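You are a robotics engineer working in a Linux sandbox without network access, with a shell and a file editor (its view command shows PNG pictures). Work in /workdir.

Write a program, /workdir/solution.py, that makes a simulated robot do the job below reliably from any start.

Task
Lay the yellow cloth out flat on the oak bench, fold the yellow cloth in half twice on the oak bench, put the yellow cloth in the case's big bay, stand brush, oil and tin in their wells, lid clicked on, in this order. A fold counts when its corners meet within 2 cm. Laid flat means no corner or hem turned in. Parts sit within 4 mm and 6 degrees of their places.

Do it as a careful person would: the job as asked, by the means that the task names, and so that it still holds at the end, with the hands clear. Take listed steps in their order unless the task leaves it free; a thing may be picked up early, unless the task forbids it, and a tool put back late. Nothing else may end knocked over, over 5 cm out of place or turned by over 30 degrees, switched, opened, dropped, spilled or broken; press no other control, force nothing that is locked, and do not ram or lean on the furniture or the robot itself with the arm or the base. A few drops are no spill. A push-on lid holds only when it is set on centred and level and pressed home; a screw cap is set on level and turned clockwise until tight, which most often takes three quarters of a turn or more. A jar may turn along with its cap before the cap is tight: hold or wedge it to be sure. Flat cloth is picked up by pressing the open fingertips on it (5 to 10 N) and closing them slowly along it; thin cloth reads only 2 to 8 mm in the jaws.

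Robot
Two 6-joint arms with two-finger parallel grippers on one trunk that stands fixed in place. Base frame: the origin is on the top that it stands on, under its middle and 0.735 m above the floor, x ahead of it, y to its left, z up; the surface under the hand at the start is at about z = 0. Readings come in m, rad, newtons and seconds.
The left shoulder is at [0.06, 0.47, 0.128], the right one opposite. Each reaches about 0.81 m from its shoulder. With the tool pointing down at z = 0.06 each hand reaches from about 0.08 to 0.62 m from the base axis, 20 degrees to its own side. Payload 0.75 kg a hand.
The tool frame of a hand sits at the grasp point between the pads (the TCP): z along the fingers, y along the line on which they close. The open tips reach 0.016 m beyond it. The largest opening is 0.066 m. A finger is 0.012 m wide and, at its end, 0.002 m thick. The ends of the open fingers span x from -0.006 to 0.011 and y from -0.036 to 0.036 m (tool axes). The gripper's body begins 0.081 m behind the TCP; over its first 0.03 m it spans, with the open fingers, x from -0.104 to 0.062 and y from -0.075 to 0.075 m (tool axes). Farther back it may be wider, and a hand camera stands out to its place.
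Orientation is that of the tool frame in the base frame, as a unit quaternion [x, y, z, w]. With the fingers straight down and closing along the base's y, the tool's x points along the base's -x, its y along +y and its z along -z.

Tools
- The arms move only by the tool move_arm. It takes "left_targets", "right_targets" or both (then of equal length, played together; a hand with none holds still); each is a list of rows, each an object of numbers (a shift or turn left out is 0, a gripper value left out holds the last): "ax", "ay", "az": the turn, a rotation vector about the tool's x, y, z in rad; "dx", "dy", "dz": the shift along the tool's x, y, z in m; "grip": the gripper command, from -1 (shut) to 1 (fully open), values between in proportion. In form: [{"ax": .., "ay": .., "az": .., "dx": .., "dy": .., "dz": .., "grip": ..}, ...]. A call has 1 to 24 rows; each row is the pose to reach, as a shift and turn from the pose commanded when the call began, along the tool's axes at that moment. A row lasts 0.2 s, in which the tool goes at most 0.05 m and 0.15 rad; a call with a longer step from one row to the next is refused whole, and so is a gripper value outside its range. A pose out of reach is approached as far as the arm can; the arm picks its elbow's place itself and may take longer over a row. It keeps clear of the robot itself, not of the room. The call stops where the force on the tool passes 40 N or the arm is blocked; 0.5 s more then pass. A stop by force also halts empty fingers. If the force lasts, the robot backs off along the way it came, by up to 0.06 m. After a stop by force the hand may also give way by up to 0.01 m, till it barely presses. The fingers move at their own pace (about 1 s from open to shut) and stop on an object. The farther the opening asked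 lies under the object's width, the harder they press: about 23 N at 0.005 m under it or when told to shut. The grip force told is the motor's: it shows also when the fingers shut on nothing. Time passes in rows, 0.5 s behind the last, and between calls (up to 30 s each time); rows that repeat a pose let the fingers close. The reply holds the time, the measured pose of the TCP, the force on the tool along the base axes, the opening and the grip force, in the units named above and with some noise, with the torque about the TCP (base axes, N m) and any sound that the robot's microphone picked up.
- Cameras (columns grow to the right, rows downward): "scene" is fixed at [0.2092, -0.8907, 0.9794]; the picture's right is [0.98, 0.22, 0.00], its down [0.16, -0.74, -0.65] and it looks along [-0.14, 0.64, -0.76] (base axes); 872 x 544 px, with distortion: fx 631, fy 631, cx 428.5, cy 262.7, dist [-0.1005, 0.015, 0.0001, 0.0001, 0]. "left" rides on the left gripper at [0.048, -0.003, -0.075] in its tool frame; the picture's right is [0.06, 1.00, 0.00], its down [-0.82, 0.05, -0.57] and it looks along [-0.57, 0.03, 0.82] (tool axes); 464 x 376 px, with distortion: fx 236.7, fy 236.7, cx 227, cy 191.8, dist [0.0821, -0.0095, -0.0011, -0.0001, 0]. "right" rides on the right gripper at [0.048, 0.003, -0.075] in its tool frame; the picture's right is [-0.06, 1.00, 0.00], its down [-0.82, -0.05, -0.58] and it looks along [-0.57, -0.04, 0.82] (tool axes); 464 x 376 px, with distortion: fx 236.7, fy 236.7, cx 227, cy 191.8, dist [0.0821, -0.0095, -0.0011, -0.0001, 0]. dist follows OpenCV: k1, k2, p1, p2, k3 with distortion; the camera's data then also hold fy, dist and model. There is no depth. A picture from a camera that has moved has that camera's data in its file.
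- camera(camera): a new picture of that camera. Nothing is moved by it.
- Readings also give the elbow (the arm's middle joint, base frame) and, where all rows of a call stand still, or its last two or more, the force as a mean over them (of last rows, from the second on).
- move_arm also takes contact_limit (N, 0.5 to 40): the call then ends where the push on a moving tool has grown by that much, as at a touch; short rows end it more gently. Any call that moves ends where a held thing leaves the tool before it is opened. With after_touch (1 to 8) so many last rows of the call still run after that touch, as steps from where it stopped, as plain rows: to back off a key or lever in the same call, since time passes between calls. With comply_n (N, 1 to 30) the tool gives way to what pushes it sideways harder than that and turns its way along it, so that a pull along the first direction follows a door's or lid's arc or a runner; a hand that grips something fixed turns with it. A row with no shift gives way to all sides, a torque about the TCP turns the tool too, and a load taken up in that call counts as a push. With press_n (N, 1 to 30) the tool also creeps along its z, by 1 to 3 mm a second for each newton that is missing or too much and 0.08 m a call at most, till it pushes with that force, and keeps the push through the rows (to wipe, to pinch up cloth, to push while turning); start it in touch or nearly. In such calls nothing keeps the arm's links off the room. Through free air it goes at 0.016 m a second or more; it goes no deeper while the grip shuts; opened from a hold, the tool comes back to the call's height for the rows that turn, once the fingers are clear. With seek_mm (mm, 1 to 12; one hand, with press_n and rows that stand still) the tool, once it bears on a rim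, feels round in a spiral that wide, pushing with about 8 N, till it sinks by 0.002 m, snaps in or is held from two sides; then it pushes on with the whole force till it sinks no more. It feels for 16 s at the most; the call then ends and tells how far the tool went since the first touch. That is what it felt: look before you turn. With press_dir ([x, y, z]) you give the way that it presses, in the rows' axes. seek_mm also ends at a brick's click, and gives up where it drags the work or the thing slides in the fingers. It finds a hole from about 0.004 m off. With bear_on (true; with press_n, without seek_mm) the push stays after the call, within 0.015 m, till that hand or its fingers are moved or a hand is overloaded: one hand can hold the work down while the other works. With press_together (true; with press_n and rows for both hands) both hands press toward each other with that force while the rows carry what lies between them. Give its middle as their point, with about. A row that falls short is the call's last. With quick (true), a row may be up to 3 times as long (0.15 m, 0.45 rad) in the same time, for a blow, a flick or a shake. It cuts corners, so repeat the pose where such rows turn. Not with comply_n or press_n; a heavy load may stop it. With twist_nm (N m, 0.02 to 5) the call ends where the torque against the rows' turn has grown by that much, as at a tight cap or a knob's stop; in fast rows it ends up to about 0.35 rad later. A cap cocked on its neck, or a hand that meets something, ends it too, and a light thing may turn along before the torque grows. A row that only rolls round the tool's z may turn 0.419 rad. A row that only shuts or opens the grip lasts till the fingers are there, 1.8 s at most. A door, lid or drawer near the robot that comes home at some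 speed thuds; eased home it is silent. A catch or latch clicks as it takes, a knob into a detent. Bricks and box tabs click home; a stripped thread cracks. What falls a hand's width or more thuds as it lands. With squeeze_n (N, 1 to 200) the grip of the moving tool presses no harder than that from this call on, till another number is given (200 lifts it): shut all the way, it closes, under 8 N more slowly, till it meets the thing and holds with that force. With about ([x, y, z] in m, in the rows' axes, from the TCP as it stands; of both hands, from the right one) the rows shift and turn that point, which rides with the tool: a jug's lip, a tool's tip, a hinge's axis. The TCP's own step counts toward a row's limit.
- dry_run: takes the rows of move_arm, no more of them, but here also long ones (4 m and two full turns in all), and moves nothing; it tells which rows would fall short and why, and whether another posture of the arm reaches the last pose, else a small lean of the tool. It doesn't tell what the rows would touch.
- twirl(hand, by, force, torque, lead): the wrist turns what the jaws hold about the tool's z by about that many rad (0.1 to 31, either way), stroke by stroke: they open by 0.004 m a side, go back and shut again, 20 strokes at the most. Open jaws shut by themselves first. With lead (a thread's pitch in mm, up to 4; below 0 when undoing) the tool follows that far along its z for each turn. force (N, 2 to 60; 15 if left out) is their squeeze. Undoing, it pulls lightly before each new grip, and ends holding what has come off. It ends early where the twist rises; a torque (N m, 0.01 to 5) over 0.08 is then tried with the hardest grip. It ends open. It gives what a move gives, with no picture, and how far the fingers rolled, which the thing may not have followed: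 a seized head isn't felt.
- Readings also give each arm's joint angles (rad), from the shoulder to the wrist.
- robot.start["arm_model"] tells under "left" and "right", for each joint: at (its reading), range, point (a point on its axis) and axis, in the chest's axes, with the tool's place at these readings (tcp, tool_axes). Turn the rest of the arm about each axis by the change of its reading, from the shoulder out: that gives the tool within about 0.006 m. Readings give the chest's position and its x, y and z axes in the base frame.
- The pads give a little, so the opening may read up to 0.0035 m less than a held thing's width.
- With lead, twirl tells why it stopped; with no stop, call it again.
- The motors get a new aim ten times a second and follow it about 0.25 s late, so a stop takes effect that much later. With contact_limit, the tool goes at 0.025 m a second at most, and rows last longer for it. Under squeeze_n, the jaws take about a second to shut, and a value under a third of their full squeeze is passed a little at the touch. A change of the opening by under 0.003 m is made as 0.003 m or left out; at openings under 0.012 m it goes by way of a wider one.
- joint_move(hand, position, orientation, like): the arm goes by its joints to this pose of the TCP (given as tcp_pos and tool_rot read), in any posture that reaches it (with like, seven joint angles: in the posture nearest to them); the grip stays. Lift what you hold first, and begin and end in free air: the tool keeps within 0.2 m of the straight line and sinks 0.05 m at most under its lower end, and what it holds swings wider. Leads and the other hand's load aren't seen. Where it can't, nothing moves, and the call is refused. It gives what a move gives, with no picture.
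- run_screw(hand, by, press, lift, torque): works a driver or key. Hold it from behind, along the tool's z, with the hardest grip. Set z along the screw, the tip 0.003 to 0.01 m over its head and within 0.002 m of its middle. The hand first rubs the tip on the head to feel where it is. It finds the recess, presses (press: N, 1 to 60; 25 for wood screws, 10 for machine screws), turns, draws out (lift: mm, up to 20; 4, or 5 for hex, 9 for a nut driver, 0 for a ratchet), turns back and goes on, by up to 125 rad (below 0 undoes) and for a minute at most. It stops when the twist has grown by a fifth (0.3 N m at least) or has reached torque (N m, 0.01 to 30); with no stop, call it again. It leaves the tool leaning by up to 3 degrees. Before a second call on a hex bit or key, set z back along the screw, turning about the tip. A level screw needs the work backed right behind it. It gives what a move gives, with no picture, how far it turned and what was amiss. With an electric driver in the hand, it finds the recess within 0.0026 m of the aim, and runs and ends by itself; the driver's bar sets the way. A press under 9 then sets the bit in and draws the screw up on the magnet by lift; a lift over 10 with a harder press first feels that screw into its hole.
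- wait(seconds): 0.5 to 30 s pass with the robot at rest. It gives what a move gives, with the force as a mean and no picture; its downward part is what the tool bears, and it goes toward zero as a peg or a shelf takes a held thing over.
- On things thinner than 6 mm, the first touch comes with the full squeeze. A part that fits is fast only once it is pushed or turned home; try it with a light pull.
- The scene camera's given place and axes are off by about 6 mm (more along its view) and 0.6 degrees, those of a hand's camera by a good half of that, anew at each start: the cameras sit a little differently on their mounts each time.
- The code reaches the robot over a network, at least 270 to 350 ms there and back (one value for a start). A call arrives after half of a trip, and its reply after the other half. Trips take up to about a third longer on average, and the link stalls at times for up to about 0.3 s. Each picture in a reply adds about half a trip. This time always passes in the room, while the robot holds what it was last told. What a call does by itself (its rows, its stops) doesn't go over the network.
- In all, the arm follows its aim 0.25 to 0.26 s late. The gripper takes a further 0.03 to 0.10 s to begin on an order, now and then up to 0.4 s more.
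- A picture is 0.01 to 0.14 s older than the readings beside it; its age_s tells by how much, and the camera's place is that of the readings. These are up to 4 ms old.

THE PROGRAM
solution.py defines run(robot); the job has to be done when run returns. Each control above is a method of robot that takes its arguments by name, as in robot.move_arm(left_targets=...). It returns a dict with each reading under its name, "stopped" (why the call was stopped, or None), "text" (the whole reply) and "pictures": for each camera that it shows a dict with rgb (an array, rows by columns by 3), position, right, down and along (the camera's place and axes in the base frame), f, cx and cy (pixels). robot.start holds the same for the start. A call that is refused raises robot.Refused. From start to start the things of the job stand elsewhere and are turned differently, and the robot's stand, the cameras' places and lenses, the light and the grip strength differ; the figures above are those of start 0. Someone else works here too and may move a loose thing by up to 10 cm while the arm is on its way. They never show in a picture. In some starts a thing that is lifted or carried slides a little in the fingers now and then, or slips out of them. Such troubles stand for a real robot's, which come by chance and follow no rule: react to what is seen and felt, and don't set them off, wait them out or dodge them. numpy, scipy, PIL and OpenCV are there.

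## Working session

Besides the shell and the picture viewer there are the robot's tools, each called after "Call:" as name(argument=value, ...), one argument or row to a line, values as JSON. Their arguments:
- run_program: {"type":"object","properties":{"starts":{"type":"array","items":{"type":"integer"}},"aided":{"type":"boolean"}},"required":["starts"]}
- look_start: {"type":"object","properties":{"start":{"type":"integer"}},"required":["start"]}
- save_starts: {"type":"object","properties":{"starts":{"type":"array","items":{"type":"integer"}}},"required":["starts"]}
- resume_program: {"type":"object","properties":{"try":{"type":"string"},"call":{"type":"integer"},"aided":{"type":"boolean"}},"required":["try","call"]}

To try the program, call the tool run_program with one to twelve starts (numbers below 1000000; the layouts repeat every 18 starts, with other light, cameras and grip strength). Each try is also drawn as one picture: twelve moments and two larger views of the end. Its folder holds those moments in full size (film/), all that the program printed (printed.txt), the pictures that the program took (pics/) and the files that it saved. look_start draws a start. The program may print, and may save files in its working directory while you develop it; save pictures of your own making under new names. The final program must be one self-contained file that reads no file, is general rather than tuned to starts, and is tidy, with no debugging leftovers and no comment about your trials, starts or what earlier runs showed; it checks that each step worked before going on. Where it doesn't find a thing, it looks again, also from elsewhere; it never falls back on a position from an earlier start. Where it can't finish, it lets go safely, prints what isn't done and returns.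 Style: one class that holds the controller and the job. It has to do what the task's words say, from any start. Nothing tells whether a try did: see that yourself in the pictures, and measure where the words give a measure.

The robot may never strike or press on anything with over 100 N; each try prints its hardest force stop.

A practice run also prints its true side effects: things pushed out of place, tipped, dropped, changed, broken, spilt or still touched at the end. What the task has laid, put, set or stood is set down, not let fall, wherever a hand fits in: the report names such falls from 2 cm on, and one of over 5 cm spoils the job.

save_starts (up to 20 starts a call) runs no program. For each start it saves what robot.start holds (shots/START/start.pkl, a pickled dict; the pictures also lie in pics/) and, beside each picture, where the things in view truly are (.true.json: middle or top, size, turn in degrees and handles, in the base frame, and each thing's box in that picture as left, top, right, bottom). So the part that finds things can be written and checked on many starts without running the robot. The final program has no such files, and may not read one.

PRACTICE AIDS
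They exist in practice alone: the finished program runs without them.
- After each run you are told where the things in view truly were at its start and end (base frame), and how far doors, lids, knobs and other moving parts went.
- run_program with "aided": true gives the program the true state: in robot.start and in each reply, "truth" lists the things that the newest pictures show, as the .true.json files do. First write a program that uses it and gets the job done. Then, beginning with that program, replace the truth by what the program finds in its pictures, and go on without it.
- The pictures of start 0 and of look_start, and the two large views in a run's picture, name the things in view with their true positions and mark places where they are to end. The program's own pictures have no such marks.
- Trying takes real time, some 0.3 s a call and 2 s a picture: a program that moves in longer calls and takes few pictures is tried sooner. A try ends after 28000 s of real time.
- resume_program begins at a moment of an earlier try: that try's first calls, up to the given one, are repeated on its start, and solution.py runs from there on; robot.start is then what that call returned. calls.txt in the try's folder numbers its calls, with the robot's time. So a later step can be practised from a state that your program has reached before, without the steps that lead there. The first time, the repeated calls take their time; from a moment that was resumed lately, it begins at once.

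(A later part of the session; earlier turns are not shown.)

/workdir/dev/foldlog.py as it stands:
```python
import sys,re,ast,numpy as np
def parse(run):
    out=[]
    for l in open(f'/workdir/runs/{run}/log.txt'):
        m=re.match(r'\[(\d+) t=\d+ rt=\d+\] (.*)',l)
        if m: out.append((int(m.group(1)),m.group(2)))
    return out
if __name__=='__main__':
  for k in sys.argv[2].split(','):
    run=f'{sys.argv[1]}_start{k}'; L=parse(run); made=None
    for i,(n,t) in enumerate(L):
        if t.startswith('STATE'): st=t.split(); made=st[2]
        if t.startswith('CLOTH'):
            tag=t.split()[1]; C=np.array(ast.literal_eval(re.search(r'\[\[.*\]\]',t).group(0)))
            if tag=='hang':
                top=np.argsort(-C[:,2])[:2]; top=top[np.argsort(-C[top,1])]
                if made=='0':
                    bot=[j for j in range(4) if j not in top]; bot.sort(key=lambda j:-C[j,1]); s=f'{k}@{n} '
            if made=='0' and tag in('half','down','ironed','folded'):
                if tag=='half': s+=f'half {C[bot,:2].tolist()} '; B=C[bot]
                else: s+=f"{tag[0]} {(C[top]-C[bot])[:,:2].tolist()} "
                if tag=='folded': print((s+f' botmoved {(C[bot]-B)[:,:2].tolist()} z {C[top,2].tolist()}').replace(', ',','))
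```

```bash
cd /workdir/dev; cat parts/20_calib.py; cat exp4.py exp5.py exp6.py; cat t12.py t22.py
```

```text
    # ------------------------------------------------------------------ pictures

    def look(self, camera):
        """A new view: the picture, its colours against those of the bench, and the camera's true pose."""
        picture = self.call("camera", camera=camera)["pictures"][camera]
        return self.make_view(camera, picture)

    def make_view(self, camera, picture):
        axes = np.column_stack([picture["right"], picture["down"], picture["along"]])
        view = SimpleNamespace(
            camera=camera, rgb=np.asarray(picture["rgb"]), dist=np.array(picture.get("dist", np.zeros(5)), float),
            lens=np.array([[picture["f"], 0, picture["cx"]], [0, picture.get("fy", picture["f"]), picture["cy"]],
                           [0, 0, 1]], float),
            given=(np.array(picture["position"], float), turn(turn_of(axes))))
        if camera in HANDS:
            offset, mount = self.arms[camera].mount
            rotation = view.given[1] @ mount.T
            view.angles = self.inverse(camera, view.given[0] - rotation @ offset, rotation)
            view.opening = self.opening(camera)
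        self.locate(view, self.errors[camera])
        self.colour(view)
        return view

    def locate(self, view, errors):
        """Set a view's camera pose for these calibration errors."""
        if view.camera in HANDS:
            offset, mount = self.arms[view.camera].mount
            view.tool = position, rotation = self.true_tool(view.camera, view.angles, errors)
            view.pos = position + rotation @ (offset + errors[12:15])
            view.rot = rotation @ turn(errors[9:12]) @ mount
        else:
            view.pos, view.rot = view.given[0] + errors[3:], turn(errors[:3]) @ view.given[1]

    def colour(self, view):
        """Add maps of brightness, redness and yellowness relative to the bench's wood, and of the robot."""
        smooth = cv2.GaussianBlur(view.rgb.astype(np.float32), (0, 0), 0.7)
        red, green, blue = np.moveaxis(np.log(smooth + 6), -1, 0)
        fingers = self.finger_mask(view) if view.camera in HANDS else np.zeros(red.shape, np.uint8)
        view.fingers, view.tones = fingers, {}
        bench = project(view, grid((0.0, 0.55), (-0.5, 0.55), 0.005, 0.0).reshape(-1, 3))
        bench = bench[in_picture(view, bench) & (sample(fingers, bench) == 0)]
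        tones = np.c_[sample(red - green, bench), sample(green - blue, bench), sample(green, bench)]
        if view.camera not in self.wood:
            self.wood[view.camera] = np.median(tones[(tones[:, 0] > 0.15) & (tones[:, 1] < 0.75)], axis=0)
        wood = self.wood[view.camera].copy()
        tones = tones[(np.abs(tones[:, :2] - wood[:2]) < [0.08, 0.12]).all(1)]
        if len(tones) > 50:
            wood[2] = np.median(tones[:, 2])
        view.light = smooth[..., 1] / np.exp(wood[2])
        view.redness, view.yellowness = red - green - wood[0], green - blue - wood[1]
        view.case_red = ((view.redness - view.yellowness > 0.3) & (view.redness > 0.06)).astype(np.uint8)
        grey = (view.light < 0.75) & (view.redness < -0.1) & (view.yellowness < -0.12)
        view.robot = cv2.dilate(cv2.morphologyEx(grey.astype(np.uint8), cv2.MORPH_OPEN, disc(1)), disc(2)) | fingers

    def finger_mask(self, view):
        """The part of a hand camera's picture that its own fingers cover."""
        mask = np.zeros(view.rgb.shape[:2], np.uint8)
        position, rotation = view.tool
        for side in (-1, 1):
            outline = np.array([[0.008, 0.045, -0.022], [0.008, 0.0255, -0.005], [0.008, 0.002, 0.016],
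                                [0.008, 0, 0.016], [-0.0019, 0, 0.016], [-0.0079, 0, -0.02], [-0.0135, 0, -0.054],
                                [-0.0135, 0.03, -0.054], [0.0, 0.06, -0.04]])
            outline[:, 1] = side * (outline[:, 1] + view.opening / 2)
            points = np.vstack([np.linspace(a, b, 4) for a, b in zip(outline, outline[1:])])
            cv2.fillPoly(mask, [np.round(project(view, position + points @ rotation.T)).astype(np.int32)], 1)
        if view.opening < 0.01:
            cv2.fillConvexPoly(mask, cv2.convexHull(cv2.findNonZero(mask)), 1)
        return cv2.dilate(mask, disc(3))

    # ------------------------------------------------------------------ calibration

    def from_case(self, points, case=None):
        """Base-frame position of points given in the case's frame."""
        x, y, yaw = self.case if case is None else case
        return np.asarray(points) @ about_z(yaw).T + [x, y, 0.0]

    def case_edges(self, view):
        """Borders of the case's red parts as this view sees them, in the case's frame."""
        eye = (view.pos - at(self.case, 0.0)) @ about_z(self.case[2])
        long, wide = CASE_HALF
        inner_long, inner_wide = long - CASE_WALL, wide - CASE_WALL
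        edges = []
        for side in (1, -1):
            z = 0.0 if side * eye[0] > long else CASE_RIM
            edges.append(edge_line([side * long, -0.1, z], [side * long, 0.1, z], [side, 0, 0], 20))
            z = 0.0 if side * eye[1] > wide else CASE_RIM
            edges.append(edge_line([-0.145, side * wide, z], [0.145, side * wide, z], [0, side, 0], 28))
            z = (CASE_FLOOR if side > 0 else CASE_BLOCK) if side * eye[0] < inner_long else CASE_RIM
            edges.append(edge_line([side * inner_long, -0.085, z], [side * inner_long, 0.085, z], [-side, 0, 0], 16))
            for start, end, floor, count in ((-0.03, 0.13, CASE_FLOOR, 16), (-0.14, -0.08, CASE_BLOCK, 6)):
                z = floor if side * eye[1] < inner_wide else CASE_RIM
                edges.append(edge_line([start, side * inner_wide, z], [end, side * inner_wide, z], [0, -side, 0], count))
        edges += [edge_ring(np.array([x, y, CASE_BLOCK]), radius, 24) for x, y, radius in WELLS.values()]
        return np.concatenate(edges, axis=1)

    def sight_case(self, view, reach):
        """Match the case's edges in a view."""
        def gate(spots, across):
            clear = sample(view.robot, spots) < 0.3
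            if reach > 4:
                inside = np.maximum.reduce([sample(view.case_red, spots - k * across) for k in (2, 4, 7)])
                return clear & (inside > 0.5) & (sample(view.case_red, spots + 3 * across) < 0.5)
            return clear

        local = self.case_edges(view)
        edges = local @ about_z(self.case[2]).T
        edges[0] = self.from_case(local[0])
        found, pixels, normals = find_edges(view, edges, view.light, reach, 0.05, gate)
        return SimpleNamespace(view=view, thing="case", points=local[0][found], pixels=pixels[found],
                               normals=normals[found])

    def sight_fingers(self, view, reach):
        """Match the outline of the open fingertips, which ties the camera to the gripper."""
        edges = []
        for side in (-1, 1):
            y = side * view.opening / 2
            edges += [edge_line([0.006, y, 0.016], [0.0001, y, 0.016], [0, -side, 0], 6),
                      edge_line([-0.0025, y, 0.0124], [-0.0079, y, -0.02], [0, -side, 0], 10),
                      edge_line([0.008, y + side * 0.0055, 0.01285], [0.008, y + side * 0.0255, -0.005], [0, 0, 1], 8)]
        local = np.concatenate(edges, axis=1)
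        position, rotation = view.tool
        edges = local @ rotation.T
        edges[0] += position
        found, pixels, normals = find_edges(view, edges, np.minimum(view.light, 1.0), reach, 0.08)
        return SimpleNamespace(view=view, thing="fingers", points=local[0][found], pixels=pixels[found],
                               normals=normals[found])

    def misfit(self, sighting, case):
        """Pixel distances between the edges found in a sighting and those of the model."""
        if sighting.thing == "case":
            points = self.from_case(sighting.points, case)
        else:
            points = sighting.view.tool[0] + sighting.points @ sighting.view.tool[1].T
        return ((project(sighting.view, points) - sighting.pixels) * sighting.normals).sum(1)

    def adjust(self, sightings, tolerance=1.0, rounds=8):
        """Fit the errors of arms and cameras, and the place of the case, to these sightings of it and of the fingers."""
        cameras = [camera for camera in self.errors if any(s.view.camera == camera for s in sightings)]
        start = [self.case] + [self.errors[camera] for camera in cameras]
        spread = np.concatenate([[0.05, 0.05, 0.2]] + [ARM_SPREAD if camera in HANDS else SCENE_SPREAD for camera in cameras])
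        expected = np.concatenate([self.case] + [0 * self.errors[camera] for camera in cameras])
        cuts = np.cumsum([len(part) for part in start])[:-1]

        def unpack(values):
            case, *errors = np.split(values, cuts)
            return case, dict(zip(cameras, errors))

        def residuals(values):
            case, errors = unpack(values)
            parts = [2.0 * (values - expected) / spread]
            for sighting in sightings:
                self.locate(sighting.view, errors[sighting.view.camera])
                off = self.misfit(sighting, case) / tolerance
                parts.append(np.sign(off) * np.sqrt(np.log1p(off**2)))
            return np.concatenate(parts)

        self.case, errors = unpack(least_squares(residuals, np.concatenate(start), x_scale=spread, max_nfev=rounds).x)
        self.errors.update(errors)
        for sighting in sightings:
            self.locate(sighting.view, self.errors[sighting.view.camera])

    def match_case(self, view, reaches):
        """Find the case's edges in a view whose pose is still rough, by a fit of that camera alone."""
        guess = (view.pos, view.rot)
        best = None
        tilts = [(0, 0)] + [(a, b) for a in (-0.07, 0, 0.07) for b in (-0.07, 0, 0.07) if (a or b) and reaches[0] > 20]
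        for tilt in tilts:
            change = np.r_[guess[1] @ [*tilt, 0.0], np.zeros(3)]

            def residuals(values, sighting=None, weight=1.0):
                view.pos, view.rot = guess[0] + values[3:], turn(values[:3]) @ guess[1]
                if sighting:
                    return np.r_[self.misfit(sighting, self.case), weight * values / np.repeat([0.06, 0.02], 3)]

            for reach in reaches:
                residuals(change)
                sighting = self.sight_case(view, reach)
                fit = least_squares(residuals, change, loss="cauchy", f_scale=max(0.5, reach / 6), x_scale=0.01,
                                    args=(sighting, reach / 4), max_nfev=12)
                change = fit.x
            good = np.abs(fit.fun[:-6]) < 1.2
            if best is None or good.sum() > len(best.points):
                best = sighting
                best.points, best.pixels, best.normals = sighting.points[good], sighting.pixels[good], sighting.normals[good]
        view.pos, view.rot = guess
        return best

    def spot_case(self, view):
        """Rough pose of the case from the red that a view shows, or None."""
        step = 0.004
        points = grid((-0.3, 0.8), (-0.75, 0.8), step, CASE_BLOCK)
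        pixels = project(view, points)
        red = sample(view.case_red, pixels)
        seen = in_picture(view, pixels) & (sample(view.robot, pixels) < 0.5)
        evidence = (seen * (red - 0.15)).astype(np.float32)
        offsets = grid((-0.22, 0.221), (-0.22, 0.221), step, 0.0)
        best = (0.0, None)
        for yaw in np.radians(np.arange(0, 360, 4)):
            local = offsets @ about_z(yaw)
            border = np.max(np.abs(local[..., :2]) - CASE_HALF, axis=-1)
            pattern = np.where(np.abs(border + 0.002) < 0.009, 1.0, np.where(border < 0.03, -0.3, 0.0))
            for x, y, radius in WELLS.values():
                pattern[norm(local[..., :2] - [x, y]) < radius] = 1.0
            scores = cv2.matchTemplate(evidence, pattern.astype(np.float32), cv2.TM_CCORR)
            ix, iy = np.unravel_index(scores.argmax(), scores.shape)
            if scores[ix, iy] > best[0]:
                best = (scores[ix, iy], np.r_[points[ix, iy, :2] + 0.22, wrap(yaw)])
        return best[1] if best[0] > 250 else None

    def aim(self, hand, tip, target, yaw):
        """Aim a hand's camera from `tip` at `target`, as near to this yaw as the joints allow."""
        tip = np.asarray(tip, float)
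        for shift in (0.0, 0.3, -0.3, 0.6, -0.6):
            rotation = hand_viewing(tip, target, yaw + shift)
            if self.slack(hand, tip, rotation) > 0.05:
                return not self.travel(hand, tip, rotation, OPEN, height=0.1)
        return False

    def calibrate_on(self, hand, stations):
        """Look at the case from these (tip, target, yaw) and refit the calibration after each view."""
        used = 0
        for tip, target, yaw in stations:
            if not self.aim(hand, tip, target, yaw):
                continue
            self.call("wait", seconds=0.5)
            view = self.look(hand)
            if not used:
                for reach in (14, 8, 3):
                    fingers = self.sight_fingers(view, reach)
                    self.adjust([fingers], tolerance=reach / 3)
                self.sightings.append(fingers)
                self.colour(view)
            sighting = self.match_case(view, (30, 15, 8, 4, 3) if used < 2 else (15, 8, 4, 3))
            if len(sighting.points) > 60:
                used += 1
                self.sightings += [sighting, self.sight_fingers(view, 3)]
                self.adjust(self.sightings, tolerance=6.0, rounds=4)
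                self.adjust(self.sightings, rounds=5)
        if used < 3:
            raise Unfinished(f"the {hand} arm could not be calibrated on the case")

    def calibrate(self):
        for hand in HANDS:
            self.sync(hand)
        self.park(*HANDS)
        view = self.look("scene")
        self.case = self.spot_case(view)
        if self.case is None:
            raise Unfinished("the case was not found")
        self.sightings.append(self.match_case(view, (12, 8, 4, 3)))
        self.adjust(self.sightings, tolerance=4.0)
        self.adjust(self.sightings)
        yaw = self.case[2]
        spot = self.from_case
        self.calibrate_on("right", [(spot([0.0, 0, 0.23]), spot([-0.02, 0, 0]), yaw),
                                    (spot([-0.11, 0, 0.10]), spot([-0.10, 0, 0]), yaw),
                                    (spot([-0.09, -0.02, 0.12]), spot([-0.09, 0.01, 0]), yaw + 1.5),
                                    (spot([0.14, 0.0, 0.18]), spot([0.02, 0, 0]), yaw + 2.6),
                                    (spot([0.14, 0.15, 0.2]), spot([0.12, 0.12, 0]), yaw - 1.9),
                                    (spot([-0.05, 0.22, 0.16]), spot([-0.04, 0.18, 0]), yaw - 1.3)])
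        self.park("right")
        self.calibrate_on("left", [(spot([0.0, 0.2, 0.2]), spot([0.0, 0.0, 0]), yaw - 1.57),
                                   (spot([-0.07, 0.18, 0.11]), spot([-0.04, 0.04, 0]), yaw - 0.9),
                                   (spot([0.14, 0.27, 0.16]), spot([0.0, 0.02, 0]), yaw - 2.3),
                                   (spot([0.05, 0.4, 0.25]), spot([0.02, 0.15, 0]), yaw - 1.4),
                                   (spot([-0.05, 0.44, 0.15]), spot([-0.02, 0.25, 0]), yaw - 1.4)])

    def park(self, *hands):
        """Take hands to their own ends of the bench, out of the other's way and of the scene camera's."""
        for hand in hands:
            yaw = -0.3 * (hand == "right")
            tip = at(SHOULDERS[hand] + 0.36 * along(yaw), 0.22)
            if norm(self.pose(hand)[0] - tip) > 0.02:
                self.travel(hand, tip, hand_down(yaw))

from exp import *
import re
def here(): return int(re.search(r'start(\d+)',os.getcwd()).group(1)) if 'start' in os.getcwd() else -1
FULL={'brush':'brush','oil':'bottle','tin':'wax tin','lid':'lid'}
mm=lambda a:np.round(np.asarray(a)*1e3).astype(int).tolist()
class M(Dev):
    C=Base.C; T=Base.T
    def __init__(s,*a):
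        Dev.__init__(s,*a); s.maps=[]; s.i0=0
    def gaps(s,tag):
        T=s.T(); s.C(tag); s.say('GAPS',tag,[(i,j,int(norm(T[i]-T[j])*1e3)) for i,j in combinations(range(4),2) if norm(T[i]-T[j])<0.12])
    def roll_log(s,hands,tag):
        for h in hands:
            t,r=s.pose(h); s.say('ROLL',tag,h,(t*1e3).round(1),'rise %.0f'%(r[2,1]*1e3),'Fz',s.reading[h+'_force'][2],'T %.2f'%(np.array(s.reading[h+'_wrist_torque'])@r[:,0]),s.opening(h))
        s.C(tag)
    def survey_cloth(s,*a,**k):
        s.i0=len(s.views); return Dev.survey_cloth(s,*a,**k)
    def state_log(s,cl,b,seen,made):
        s.gaps('survey'); s.say('STATE seen',seen,'made',made,'area',round(cl.area,4),'open',s.thing('cloth')['lies_open'],b and (mm(b.sides),mm(b.bulge),mm(b.blunt),b.points.round(1).tolist()))
        s.maps.append(dict(views=range(s.i0,len(s.views)),tips=None,truth=s.T(),tag=f'{seen}')); s.made=made; s.ck('survey')
    def tr(s,name):
        t=s.thing(FULL[name])
        if t: s.__dict__.setdefault('last',{})[name]=t
        return s.last[name]
    def tt(s,name,hand,goal=None):
        t=s.tr(name); f=at(t['centre'],t['foot_top_z'][0]); tip,R=s.pose(hand)
        s.say('   TRUE',name,(f*1e3).round(),'tilt',t['tilt'],'model-true',((tip+R@s.held-f)*1e3).round(1),'' if goal is None else ('true-goal',((f-goal)*1e3).round(1)))
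    def true_feet(s):
        for n in THINGS:
            try: t=s.tr(n); s.feet[n]=at(t['centre'],0)
            except Exception: s.say('no truth',n)
class N(M):
    def old(s,run,n):
        o=Off(run); m=[m for m in o.maps if o.L[m['views'][-1]]['n']==n][0]
        cl=s.map_cloth([o.view(i) for i in m['views']],0.003+LAYER*(s.made or 0)); return cl,s.fit_box(cl)
    def slow_pinch(s,hand,bite,force=8,stages=(0.0,.3,.55,.8,1.0)):
        s.travel(hand, at(bite.spot, 0.0) - 0.06 * bite.rotation[:, 2], bite.rotation, OPEN, height=0.09)
        s.aim_bite(bite, s.sight_tip(hand,bite), bite.layers)
        spot, rotation, opening = bite.spot, bite.rotation, bite.opening
        s.go(hand, *[(at(spot, z), rotation, opening) for z in (0.035, 0.006 + LAYER * bite.layers)], step=0.008)
        last=0
        for st in stages:
            position, axes = s.arms[hand].command
            shares=np.zeros(4) if st==0 else np.linspace(last,st,4)[1:]
            s.send({hand: [(position + (share-last) * at(bite.grip - spot, 0.0), axes, (1 - share) * opening) for share in shares]}, press_n=force, press_dir=s.press_way(hand),bear_on=True)
            last=st; s.st(hand,f'stage {st}'); s.C(); s.pic(hand,f'{st}')
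        for z in (0.025,0.06,0.12):
            s.go(hand,(at(bite.grip+0.3*(z-.025)*along(bite.inward),z),rotation),step=0.02); s.C(f'z{z}'); s.pic(hand,f'z{z}')
    def edge_trial(s,hand,point,inward,sense,opening=0.06,outside=0.008,roll=0.06,force=8,pics=True,lift=0.09):
        tip=cloth_tip(np.array(point),inward,2,False,opening); tip.outside=outside
        b=s.plan_bite(hand,tip,sense); s.make_room(other(hand),(at(b.spot,.05),b.rotation))
        s.travel(hand, at(b.spot, 0.06), b.rotation, OPEN, height=0.09)
        s.aim_bite(b, s.sight_tip(hand,b), 2)
        R=hand_down(b.yaw,b.tilt*along(b.yaw)+roll*along(inward)); s.C('before')
        s.go(hand, *[(at(b.spot, z), R, opening) for z in (0.035, 0.008)], step=0.008)
        position, axes = s.arms[hand].command
        shares = np.r_[np.zeros(4), np.linspace(0, 1, int(opening / 0.007) + 1), np.ones(3)]
        s.send({hand: [(position + share * at(b.grip - b.spot, 0.0), axes, (1 - share) * opening) for share in shares]}, press_n=force, press_dir=s.press_way(hand))
        s.st(hand,f'closed tilt {b.tilt} grip {mm(b.grip)}'); s.C('closed'); pics and s.pic(hand,'closed')
        g=s.pose(hand)[0][:2]
        s.go(hand,(at(g,0.025),R),(at(g+0.025*along(inward),lift),R),step=0.015); s.C('up'); s.pic(hand,'up')
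        s.go(hand,(at(g,0.025),R),(at(g,0.01),R),step=0.015)
        s.go(hand,(at(g-0.012*along(inward),0.01),R,0.024),(at(g-0.02*along(inward),0.02),R,0.024),(at(g-0.04*along(inward),0.035),R,0.024),(at(g-0.04*along(inward),0.06),R,OPEN),step=0.006); s.C('released')
        pics and s.pic(hand,'rel')
    def watch(s,target,tip=(.37,.0,.07),hand='left'):
        tip=np.array(tip); best=max(((min(s.slack(hand,tip,R),.3)-.1*abs(d),R) for d in (0,.3,-.3,.6,-.6) for R in [hand_viewing(tip,np.array(target),heading(np.array(target)-tip)+np.pi+d)]),key=lambda e:e[0])
        best2=max(((min(s.slack(hand,tip,R),.3)-.1*abs(d),R) for d in (0,.3,-.3,.6,-.6) for R in [hand_viewing(tip,np.array(target),heading(np.array(target)-tip)+d)]),key=lambda e:e[0])
        R=best2[1] if best2[0]>0.03 else best[1]
        s.travel(hand,tip,R,OPEN,height=.1)
    def roll_pinch(s,hand,b,h,cap=0.015,force=8,stages=((0,.0),(0,.3),(.3,.6),(.6,1.)),eye='left'):
        s.travel(hand, at(b.spot, 0.06), b.rotation, OPEN, height=0.09)
        s.aim_bite(b, s.sight_tip(hand,b), b.layers); w=b.opening
        def P(share):
            roll=h/np.clip((1-share)*w,cap,w-b.outside-.006)
            return at(b.spot+share*(b.grip-b.spot),0), hand_down(b.yaw,b.tilt*along(b.yaw)+roll*along(b.inward))
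        s.go(hand, *[(at(b.spot, z), P(0)[1], w) for z in (0.035, 0.011)], step=0.008)
        for a,e in stages:
            position, axes = s.arms[hand].command; t0,R0=P(a)
            shares=np.r_[np.zeros(4*(a==0)),np.linspace(a,e,int((e-a)*w/.006)+2)[1:],np.ones(4*(e==1))]
            rows=[(position+(t-R@TIP)-(t0-R0@TIP),R@R0.T@axes,(1-k)*w) for k in shares for t,R in [P(k)]]
            s.send({hand:rows},press_n=force,press_dir=s.press_way(hand),**({'bear_on':True} if e<1 else {}))
            s.st(hand,f'stage {e}'); eye and s.pic(eye,f'{e}'); s.pic(hand,f'{e}')
        s.go(hand,(at(b.grip,0.02),b.rotation),(at(b.grip+0.01*along(b.inward),0.055),b.rotation),step=0.012); s.st(hand,'up'); s.C('up'); eye and s.pic(eye,'up'); s.pic(hand,'up')
from exp4 import *
class P(M):
    def tt(s,plan,tag):
        name=plan.name
        try: t=s.tr(name)
        except Exception: return s.say('no truth',name)
        f=at(t['centre'],t['foot_top_z'][0]); line=f'{tag} {name} true {mm(f)} tilt {t["tilt"]} model {mm(s.held_foot(plan))} open {s.opening(plan.hand)} F {s.reading[plan.hand+"_force"]}'
        c=s.thing('care case')
        if c and f[1]<-.15:
            cs=np.r_[c['centre'][:2],np.radians(c['yaw']+90)]
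            if name=='lid' and s.thing('wax tin'): g=np.array(s.thing('wax tin')['centre'])
            else: g=s.from_case([*WELLS[name if name!='lid' else 'tin'][:2],0],cs)
            line+=f' OFF {mm((f-g)[:2])} case {mm(cs[:2])},{c["yaw"]}'
        s.say(line)
    def rel(s,plan,foot,seen):
        if foot is None or seen is None or not s.truth: return
        try:
            t=s.tr(plan.name); c=s.thing('care case'); cs=np.r_[c['centre'][:2],np.radians(c['yaw']+90)]
            g=np.array(s.tr('tin')['centre']) if plan.name=='lid' else s.from_case([*WELLS[plan.name][:2],0],cs)
            e=((foot-seen)-(np.array(t['centre'])-g))[:2]; f=-unit(plan.last[:2,0])
            s.say('REL',plan.name,'measured-true fwd %.1f left %.1f'%(e@f*1e3,cross(f,e)*1e3),'dz',mm(foot[2]-t['foot_top_z'][0]),'tilt',t['tilt'])
        except Exception as x: s.say('rel?',repr(x))
    def things(s):
        for n in THINGS:
            t=s.thing(FULL[n]); s.say('  final',n,t and (mm(t['centre']),t['tilt'],t['foot_top_z']),'model',mm(s.feet.get(n,np.zeros(3))))
from exp5 import *
class Q(N):
    def fix(s):
        for k,v in dict(floor=dict.fromkeys(HANDS,0.),chance=np.random.default_rng(0),heard='',missed=[],packed=[],heap=None,retry=False).items(): s.__dict__.setdefault(k,v)
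    def result(s,spot,z,tag):
        cl=s.survey_cloth(np.array(spot),z); box=s.fit_box(cl); s.state_log(cl,box,s.count_folds(cl,box),tag); return cl,box
import sys; sys.path.insert(0,'/workdir/dev'); sys.path.insert(0,'/workdir')
from fake import *
import solution
os.chdir('/workdir/tmp')
E=solution.Exp
E.calibrate_on=lambda s,h,L:[s.aim(h,*x) for x in L]
E.cal=E.calibrate
E.ck=lambda s,t='':0
E.find=lambda s,*n:s.feet.update({k:np.array([.3+.05*i,.45,0]) for i,k in enumerate(n)})
E.pack=lambda s,n:0
E.follow_case=lambda s,*a:True
E.sight_tip=lambda s,h,b:b.point
B=lambda x0,x1,y0,y1:[[x1,y1],[x0,y1],[x0,y0],[x1,y0]]
FAR=B(.185,.495,-.122,.19); NEAR=B(.13,.44,-.122,.19); dy=float(sys.argv[2]) if len(sys.argv)>2 else 0
ST=B(.18,.336,-.114+dy,.198+dy); PK=B(.18,.338,-.114+dy,.044+dy); P2=B(.2,.358,-.085,.073)
steps=iter([(None,None,0),(None,FAR,3),(None,FAR,2),(None,FAR,1),(None,NEAR,0),(0,NEAR,1),(1,B(.18,.336,-.07,.24),-1),(1,ST,-1),(2,PK,-1),(2,P2,-1),(2,P2,-1)]+[(2,P2,-1)]*9)
cur=[None]; real=E.survey_cloth; mp=E.map_cloth
def sv(s,*a):
    cur[0]=next(steps); s.reading['clock']=s.robot.r['clock']=100; return real(s,*a)
def mc(s,*a):
    cl=mp(s,*a); c=cur[0][1]
    if c is not None and cl is not None:
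        c=np.array(c); cl.outline=resample(c); cl.area=np.prod(np.ptp(c,axis=0)); cl.middle=cl.outline.mean(0); cl.unseen*=0
    return cl
E.survey_cloth=sv; E.map_cloth=mc
def fb(s,cl):
    c=cur[0][1]
    if c is None: return None
    c=np.array(c); return SimpleNamespace(corners=c,tips=c,sides=np.ones(4),bulge=0.,blunt=(np.arange(4)==cur[0][2])*.024,points=np.zeros(4))
E.fit_box=fb
E.count_folds=lambda s,c,b:cur[0][0]
E.corner_ahead=lambda s,v,side:np.array([.33,.035+side*.153])
solution.run(Fake(int(sys.argv[1]) if len(sys.argv)>1 else 7))
from hooks import *
# planned hand gaps along the second fold
def plan(name,lg,rg,ly,ry,li,ri,fwd,goal):
    o=Off(name); forward,across=along(fwd),along(fwd+np.pi/2)
    lg,rg=np.array(lg)+0.04*along(fwd+li),np.array(rg)+0.032*along(fwd+ri)
    start,span=(lg+rg)/2,norm(lg-rg)+0.013
    end=np.array(goal)-SECOND_INSET[0]*forward-(SECOND_INSET[1]+span/2)*across
    stops=[(start+0.02*forward,0.035,0.,0,0),(start+0.06*forward,0.075,0.2,0,0)]+[(end-s*forward,*r) for s,*r in FOLD_ARC]
    last=None; print(name,'span',round(span,3))
    for middle,z,share,lean,splay in stops:
        yaws={'left':ly-share*(li-np.pi/4),'right':ry-share*(ri+np.pi/4)}
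        p=o.pair(middle,span,z,yaws,heading(across),lean*forward,splay)
        mid=min(hands_gap(a,b) for a,b in zip(*[o.between(h,last[h],p[h],8) for h in HANDS])) if last else 0
        print('  ',z,'gap %.3f way %.3f'%(hands_gap(*p.values()),mid),'lean',[np.round(p[h][1][:2,2],2).tolist() for h in HANDS],'slack',[round(o.slack(h,*p[h]),2) for h in HANDS]); last=p
plan('076_start15',(.3602,.2031),(.2201,.2188),-.84,4.17,-.79,1.09,-1.62,(.342,-.112))
plan('076_start6',(.3353,.194),(.1879,.2004),-.82,4.34,-.79,1.24,-1.6,(.333,-.12))
plan('076_start3',(.3643,.2014),(.2269,.2108),-.76,.97,-.79,.94,-1.55,(.362,-.122))
plan('076_start5',(.3298,.2127),(.1922,.1994),-.65,.92,-.79,.79,-1.43,(.37,-.1))
```

```bash
cd /workdir/dev; python3 ev.py 076 2>&1 | cut -c1-260 | head -80; python3 t21.py 076 2>&1 | cut -c1-220; cat ev.py | head -60
```

```text
1 |@87 33 |@118 92 b[13,41,40,3] |@155 97 b[8,3,36,5] str1/1 |@179 97 b[1,33,6,8] str1/1 |@198 96 b[2,33,7,8] |@233 99 b[5,5,30,6] str1/1 |@256 97 b[5,1,34,7] str1/1 |@279 96 b[5,1,35,7] UNFINISHED time
3 |@70 28 |@99 54 miss |@141 81 |@181 85 |@222 95 b[18,22,5,7] str1/2 |@243 94 b[2,23,5,5] str0/1 |@277 97 S0 b[9,16,4,5] str1/1 |@300 96 S0 b[6,1,4,7] F:[11,27] |@339 48 slid:[13,26] |@352 49 S1 F:45 |@388 28 S2 slid:51 |@407 23 S2 str1/1 >49 |@426 26 raised:
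5 |@80 33 |@118 47 |@149 69 |@183 72 |@214 75 |@250 96 S0 b[2,5,3,15] str1/1 |@272 97 S0 b[2,5,5,1] F:[10,8] |@311 50 S1 slid:[11,5] |@327 51 S1 F:74 |@361 25 S2 slid:93 |@380 26 S2 str1/1 >31 |@397 27 S2 raised:31 in:34 bay:34 |@431 28 IN BAY False
6 |@71 32 |@108 47 |@149 98 S0 b[1,5,6,6] F:[10,4] |@191 51 S1 F:16 |@227 26 S2 slid:9 |@246 27 S2 str1/1 >9 |@265 26 S2 raised:9 in:4 bay:5 |@299 25 S2 IN BAY True
7 |@84 37 |@118 46 |@151 94 b[1,5,16,15] str2/2 |@188 93 b[1,0,5,6] |@224 98 S0 b[2,12,3,4] str1/1 |@245 95 S0 b[3,4,2,6] F:[4,13] |@284 50 S1 slid:[5,12] |@299 50 S1 F:41 |@331 28 slid:52 |@350 28 str1/1 >62 |@367 28 raised:61 in:65 bay:66 |@401 28 IN BAY Fal
8 |@63 35 |@100 39 |@131 39 |@159 96 b[4,18,19,9] str2/2 |@192 96 S0 b[4,0,7,9] F:[3,4] |@235 50 S1 slid:[4,3] |@248 50 S1 F:34 |@281 27 S2 slid:21 |@299 26 S2 str1/1 >20 |@318 26 S2 raised:30 in:33 bay:32 |@352 26 S2 IN BAY True
9 |@90 37 |@125 38 |@161 82 |@194 97 S0 b[4,2,10,6] F:[6,7] |@236 51 S1 F:22 |@269 27 S2 slid:16 |@287 27 S2 str1/1 >16 |@306 26 S2 raised:17 in:23 bay:22 |@340 26 S2 IN BAY True
11 |@126 34 |@160 88 |@198 95 b[8,8,28,5] str1/1 |@219 96 b[7,1,31,4] str1/1 |@243 97 b[7,3,30,2] |@278 97 b[4,8,3,27] str1/1 |@300 98 b[3,8,3,22] str1/1 UNFINISHED time
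12 |@77 35 |@112 38 |@148 82 |@183 95 b[5,17,8,17] str2/2 |@219 95 b[1,22,12,12] str1/2 |@244 95 b[1,20,13,11] |@279 98 b[5,20,9,18] str2/2 UNFINISHED time
15 |@104 34 |@151 98 S0 b[1,2,1,3] F:[13,1] |@193 50 S1 F:53 |@230 24 slid:52 |@249 25 str1/1 >54 |@270 28 raised:51 in:38 bay:38 |@304 28 IN BAY False
16 |@88 28 |@125 45 |@161 91 b[5,2,4,15] |@198 98 b[23,3,10,3] str1/1 |@223 97 b[22,4,11,5] str2/2 |@261 96 b[21,1,5,2] |@298 99 b[3,21,10,5] str1/1 UNFINISHED time
17 |@84 31 |@124 63 |@156 79 |@193 86 |@230 98 b[7,7,21,3] str1/1 |@253 96 S0 b[2,10,10,15] F:[20,4] |@295 51 S1 slid:[20,4] |@310 50 S1 F:18 |@343 27 S2 slid:5 |@361 26 S2 str1/1 >10 |@378 26 S2 raised:10 in:17 bay:17 |@412 26 S2 IN BAY True
76_3   seen-tip ([6, -4], np.float64(0.69), 'err', [8, -30]) true [-2, 26] released [[33, -22], [22, -15]] smoothed [[39, 21], [24, 20]]
76_5   seen-tip ([12, 7], np.float64(0.67), 'err', [-3, -8]) true [15, 15] released [[24, -4], [-50, -10]] smoothed [[28, -6], [20, 5]]
76_6   seen-tip ([22, 22], np.float64(0.89), 'err', [-4, -7]) true [25, 29] released [[7, -5], [-9, -10]] smoothed [[7, -1], [3, 0]]
76_7   seen-tip ([31, -10], np.float64(1.0), 'err', [2, -3]) true [30, -8] released [[-7, 29], [-17, 29]] smoothed [[2, 42], [-3, 55]]
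76_8   seen-tip ([37, 12], np.float64(1.0), 'err', [6, -1]) true [31, 14] released [[-2, 18], [-32, 0]] smoothed [[-9, 16], [-15, 13]]
76_9   seen-tip ([28, 14], np.float64(1.0), 'err', [-6, 1]) true [33, 13] released [[-15, 2], [-19, -7]] smoothed [[-7, 7], [-9, 10]]
76_15  seen-tip ([10, -9], np.float64(1.0), 'err', [2, -1]) true [8, -8] released [[-33, 28], [-42, 30]] smoothed [[25, 41], [7, 49]]
76_17  seen-tip ([25, 19], np.float64(1.0), 'err', [0, 4]) true [25, 15] released [[-11, -5], [-10, -13]] smoothed [[0, 6], [-2, 9]]
import sys,re,ast,glob,numpy as np
from foldlog import parse
from itertools import combinations
P=lambda t:np.array(ast.literal_eval(re.search(r'\[\[.*\]\]',t).group(0)))
f=lambda a:str(np.round(a).astype(int).tolist()).replace(' ','')
n2=lambda v:int(round(np.hypot(*v[:2])))
def gap(T):
    g=[n2(T[i]-T[j]) for i,j in combinations(range(4),2)]; return max(g)
def g1(T):
    a=min(([(0,1),(2,3)],[(0,3),(1,2)]),key=lambda p:sum(n2(T[i]-T[j]) for i,j in p)); a=sorted(a,key=lambda p:-T[p[0],1]); return [n2(T[i]-T[j]) for i,j in a]
G=lambda T:f(g1(T)) if gap(T)>250 else str(gap(T))
if __name__=='__main__':
 for d in sorted(glob.glob(f'/workdir/runs/{sys.argv[1]}_start*'),key=lambda d:int(d.split('start')[1])):
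    o=[]; op=0
    for n,t in parse(d.split('/')[-1]):
        if t.startswith('STATE'):
            m=re.match(r'STATE seen (\S+) made (\S+) area (\S+) open (\S+) (.*)',t); op=float(m[4]); b=ast.literal_eval(m[5])
            o.append(f'|@{n} {int(op*100)}'+(f' S{m[1]}' if m[1]!='None' else '')+(f' b{f(b[2])}' if op>.88 and b else ''))
        elif t.startswith('STROKES') and t.split()[1]!='0': o.append('str%d/%s'%(t.count("('"),t.split()[1]))
        elif t.startswith('CLOTH folded'): o.append('F:'+G(P(t)))
        elif t.startswith('CLOTH after') and op<.6: o.append('>'+G(P(t)))
        elif re.match('CLOTH (bay|slid|raised|in) ',t): o.append(t.split()[1]+':'+G(P(t)))
        elif t.startswith('pinch') and 'False' in t: o.append('miss')
        elif re.match('IN BAY|FORCED|UNFIN',t) or 'Error' in t: o.append(t[:30])
    print(d.split('start')[1],' '.join(o))
```

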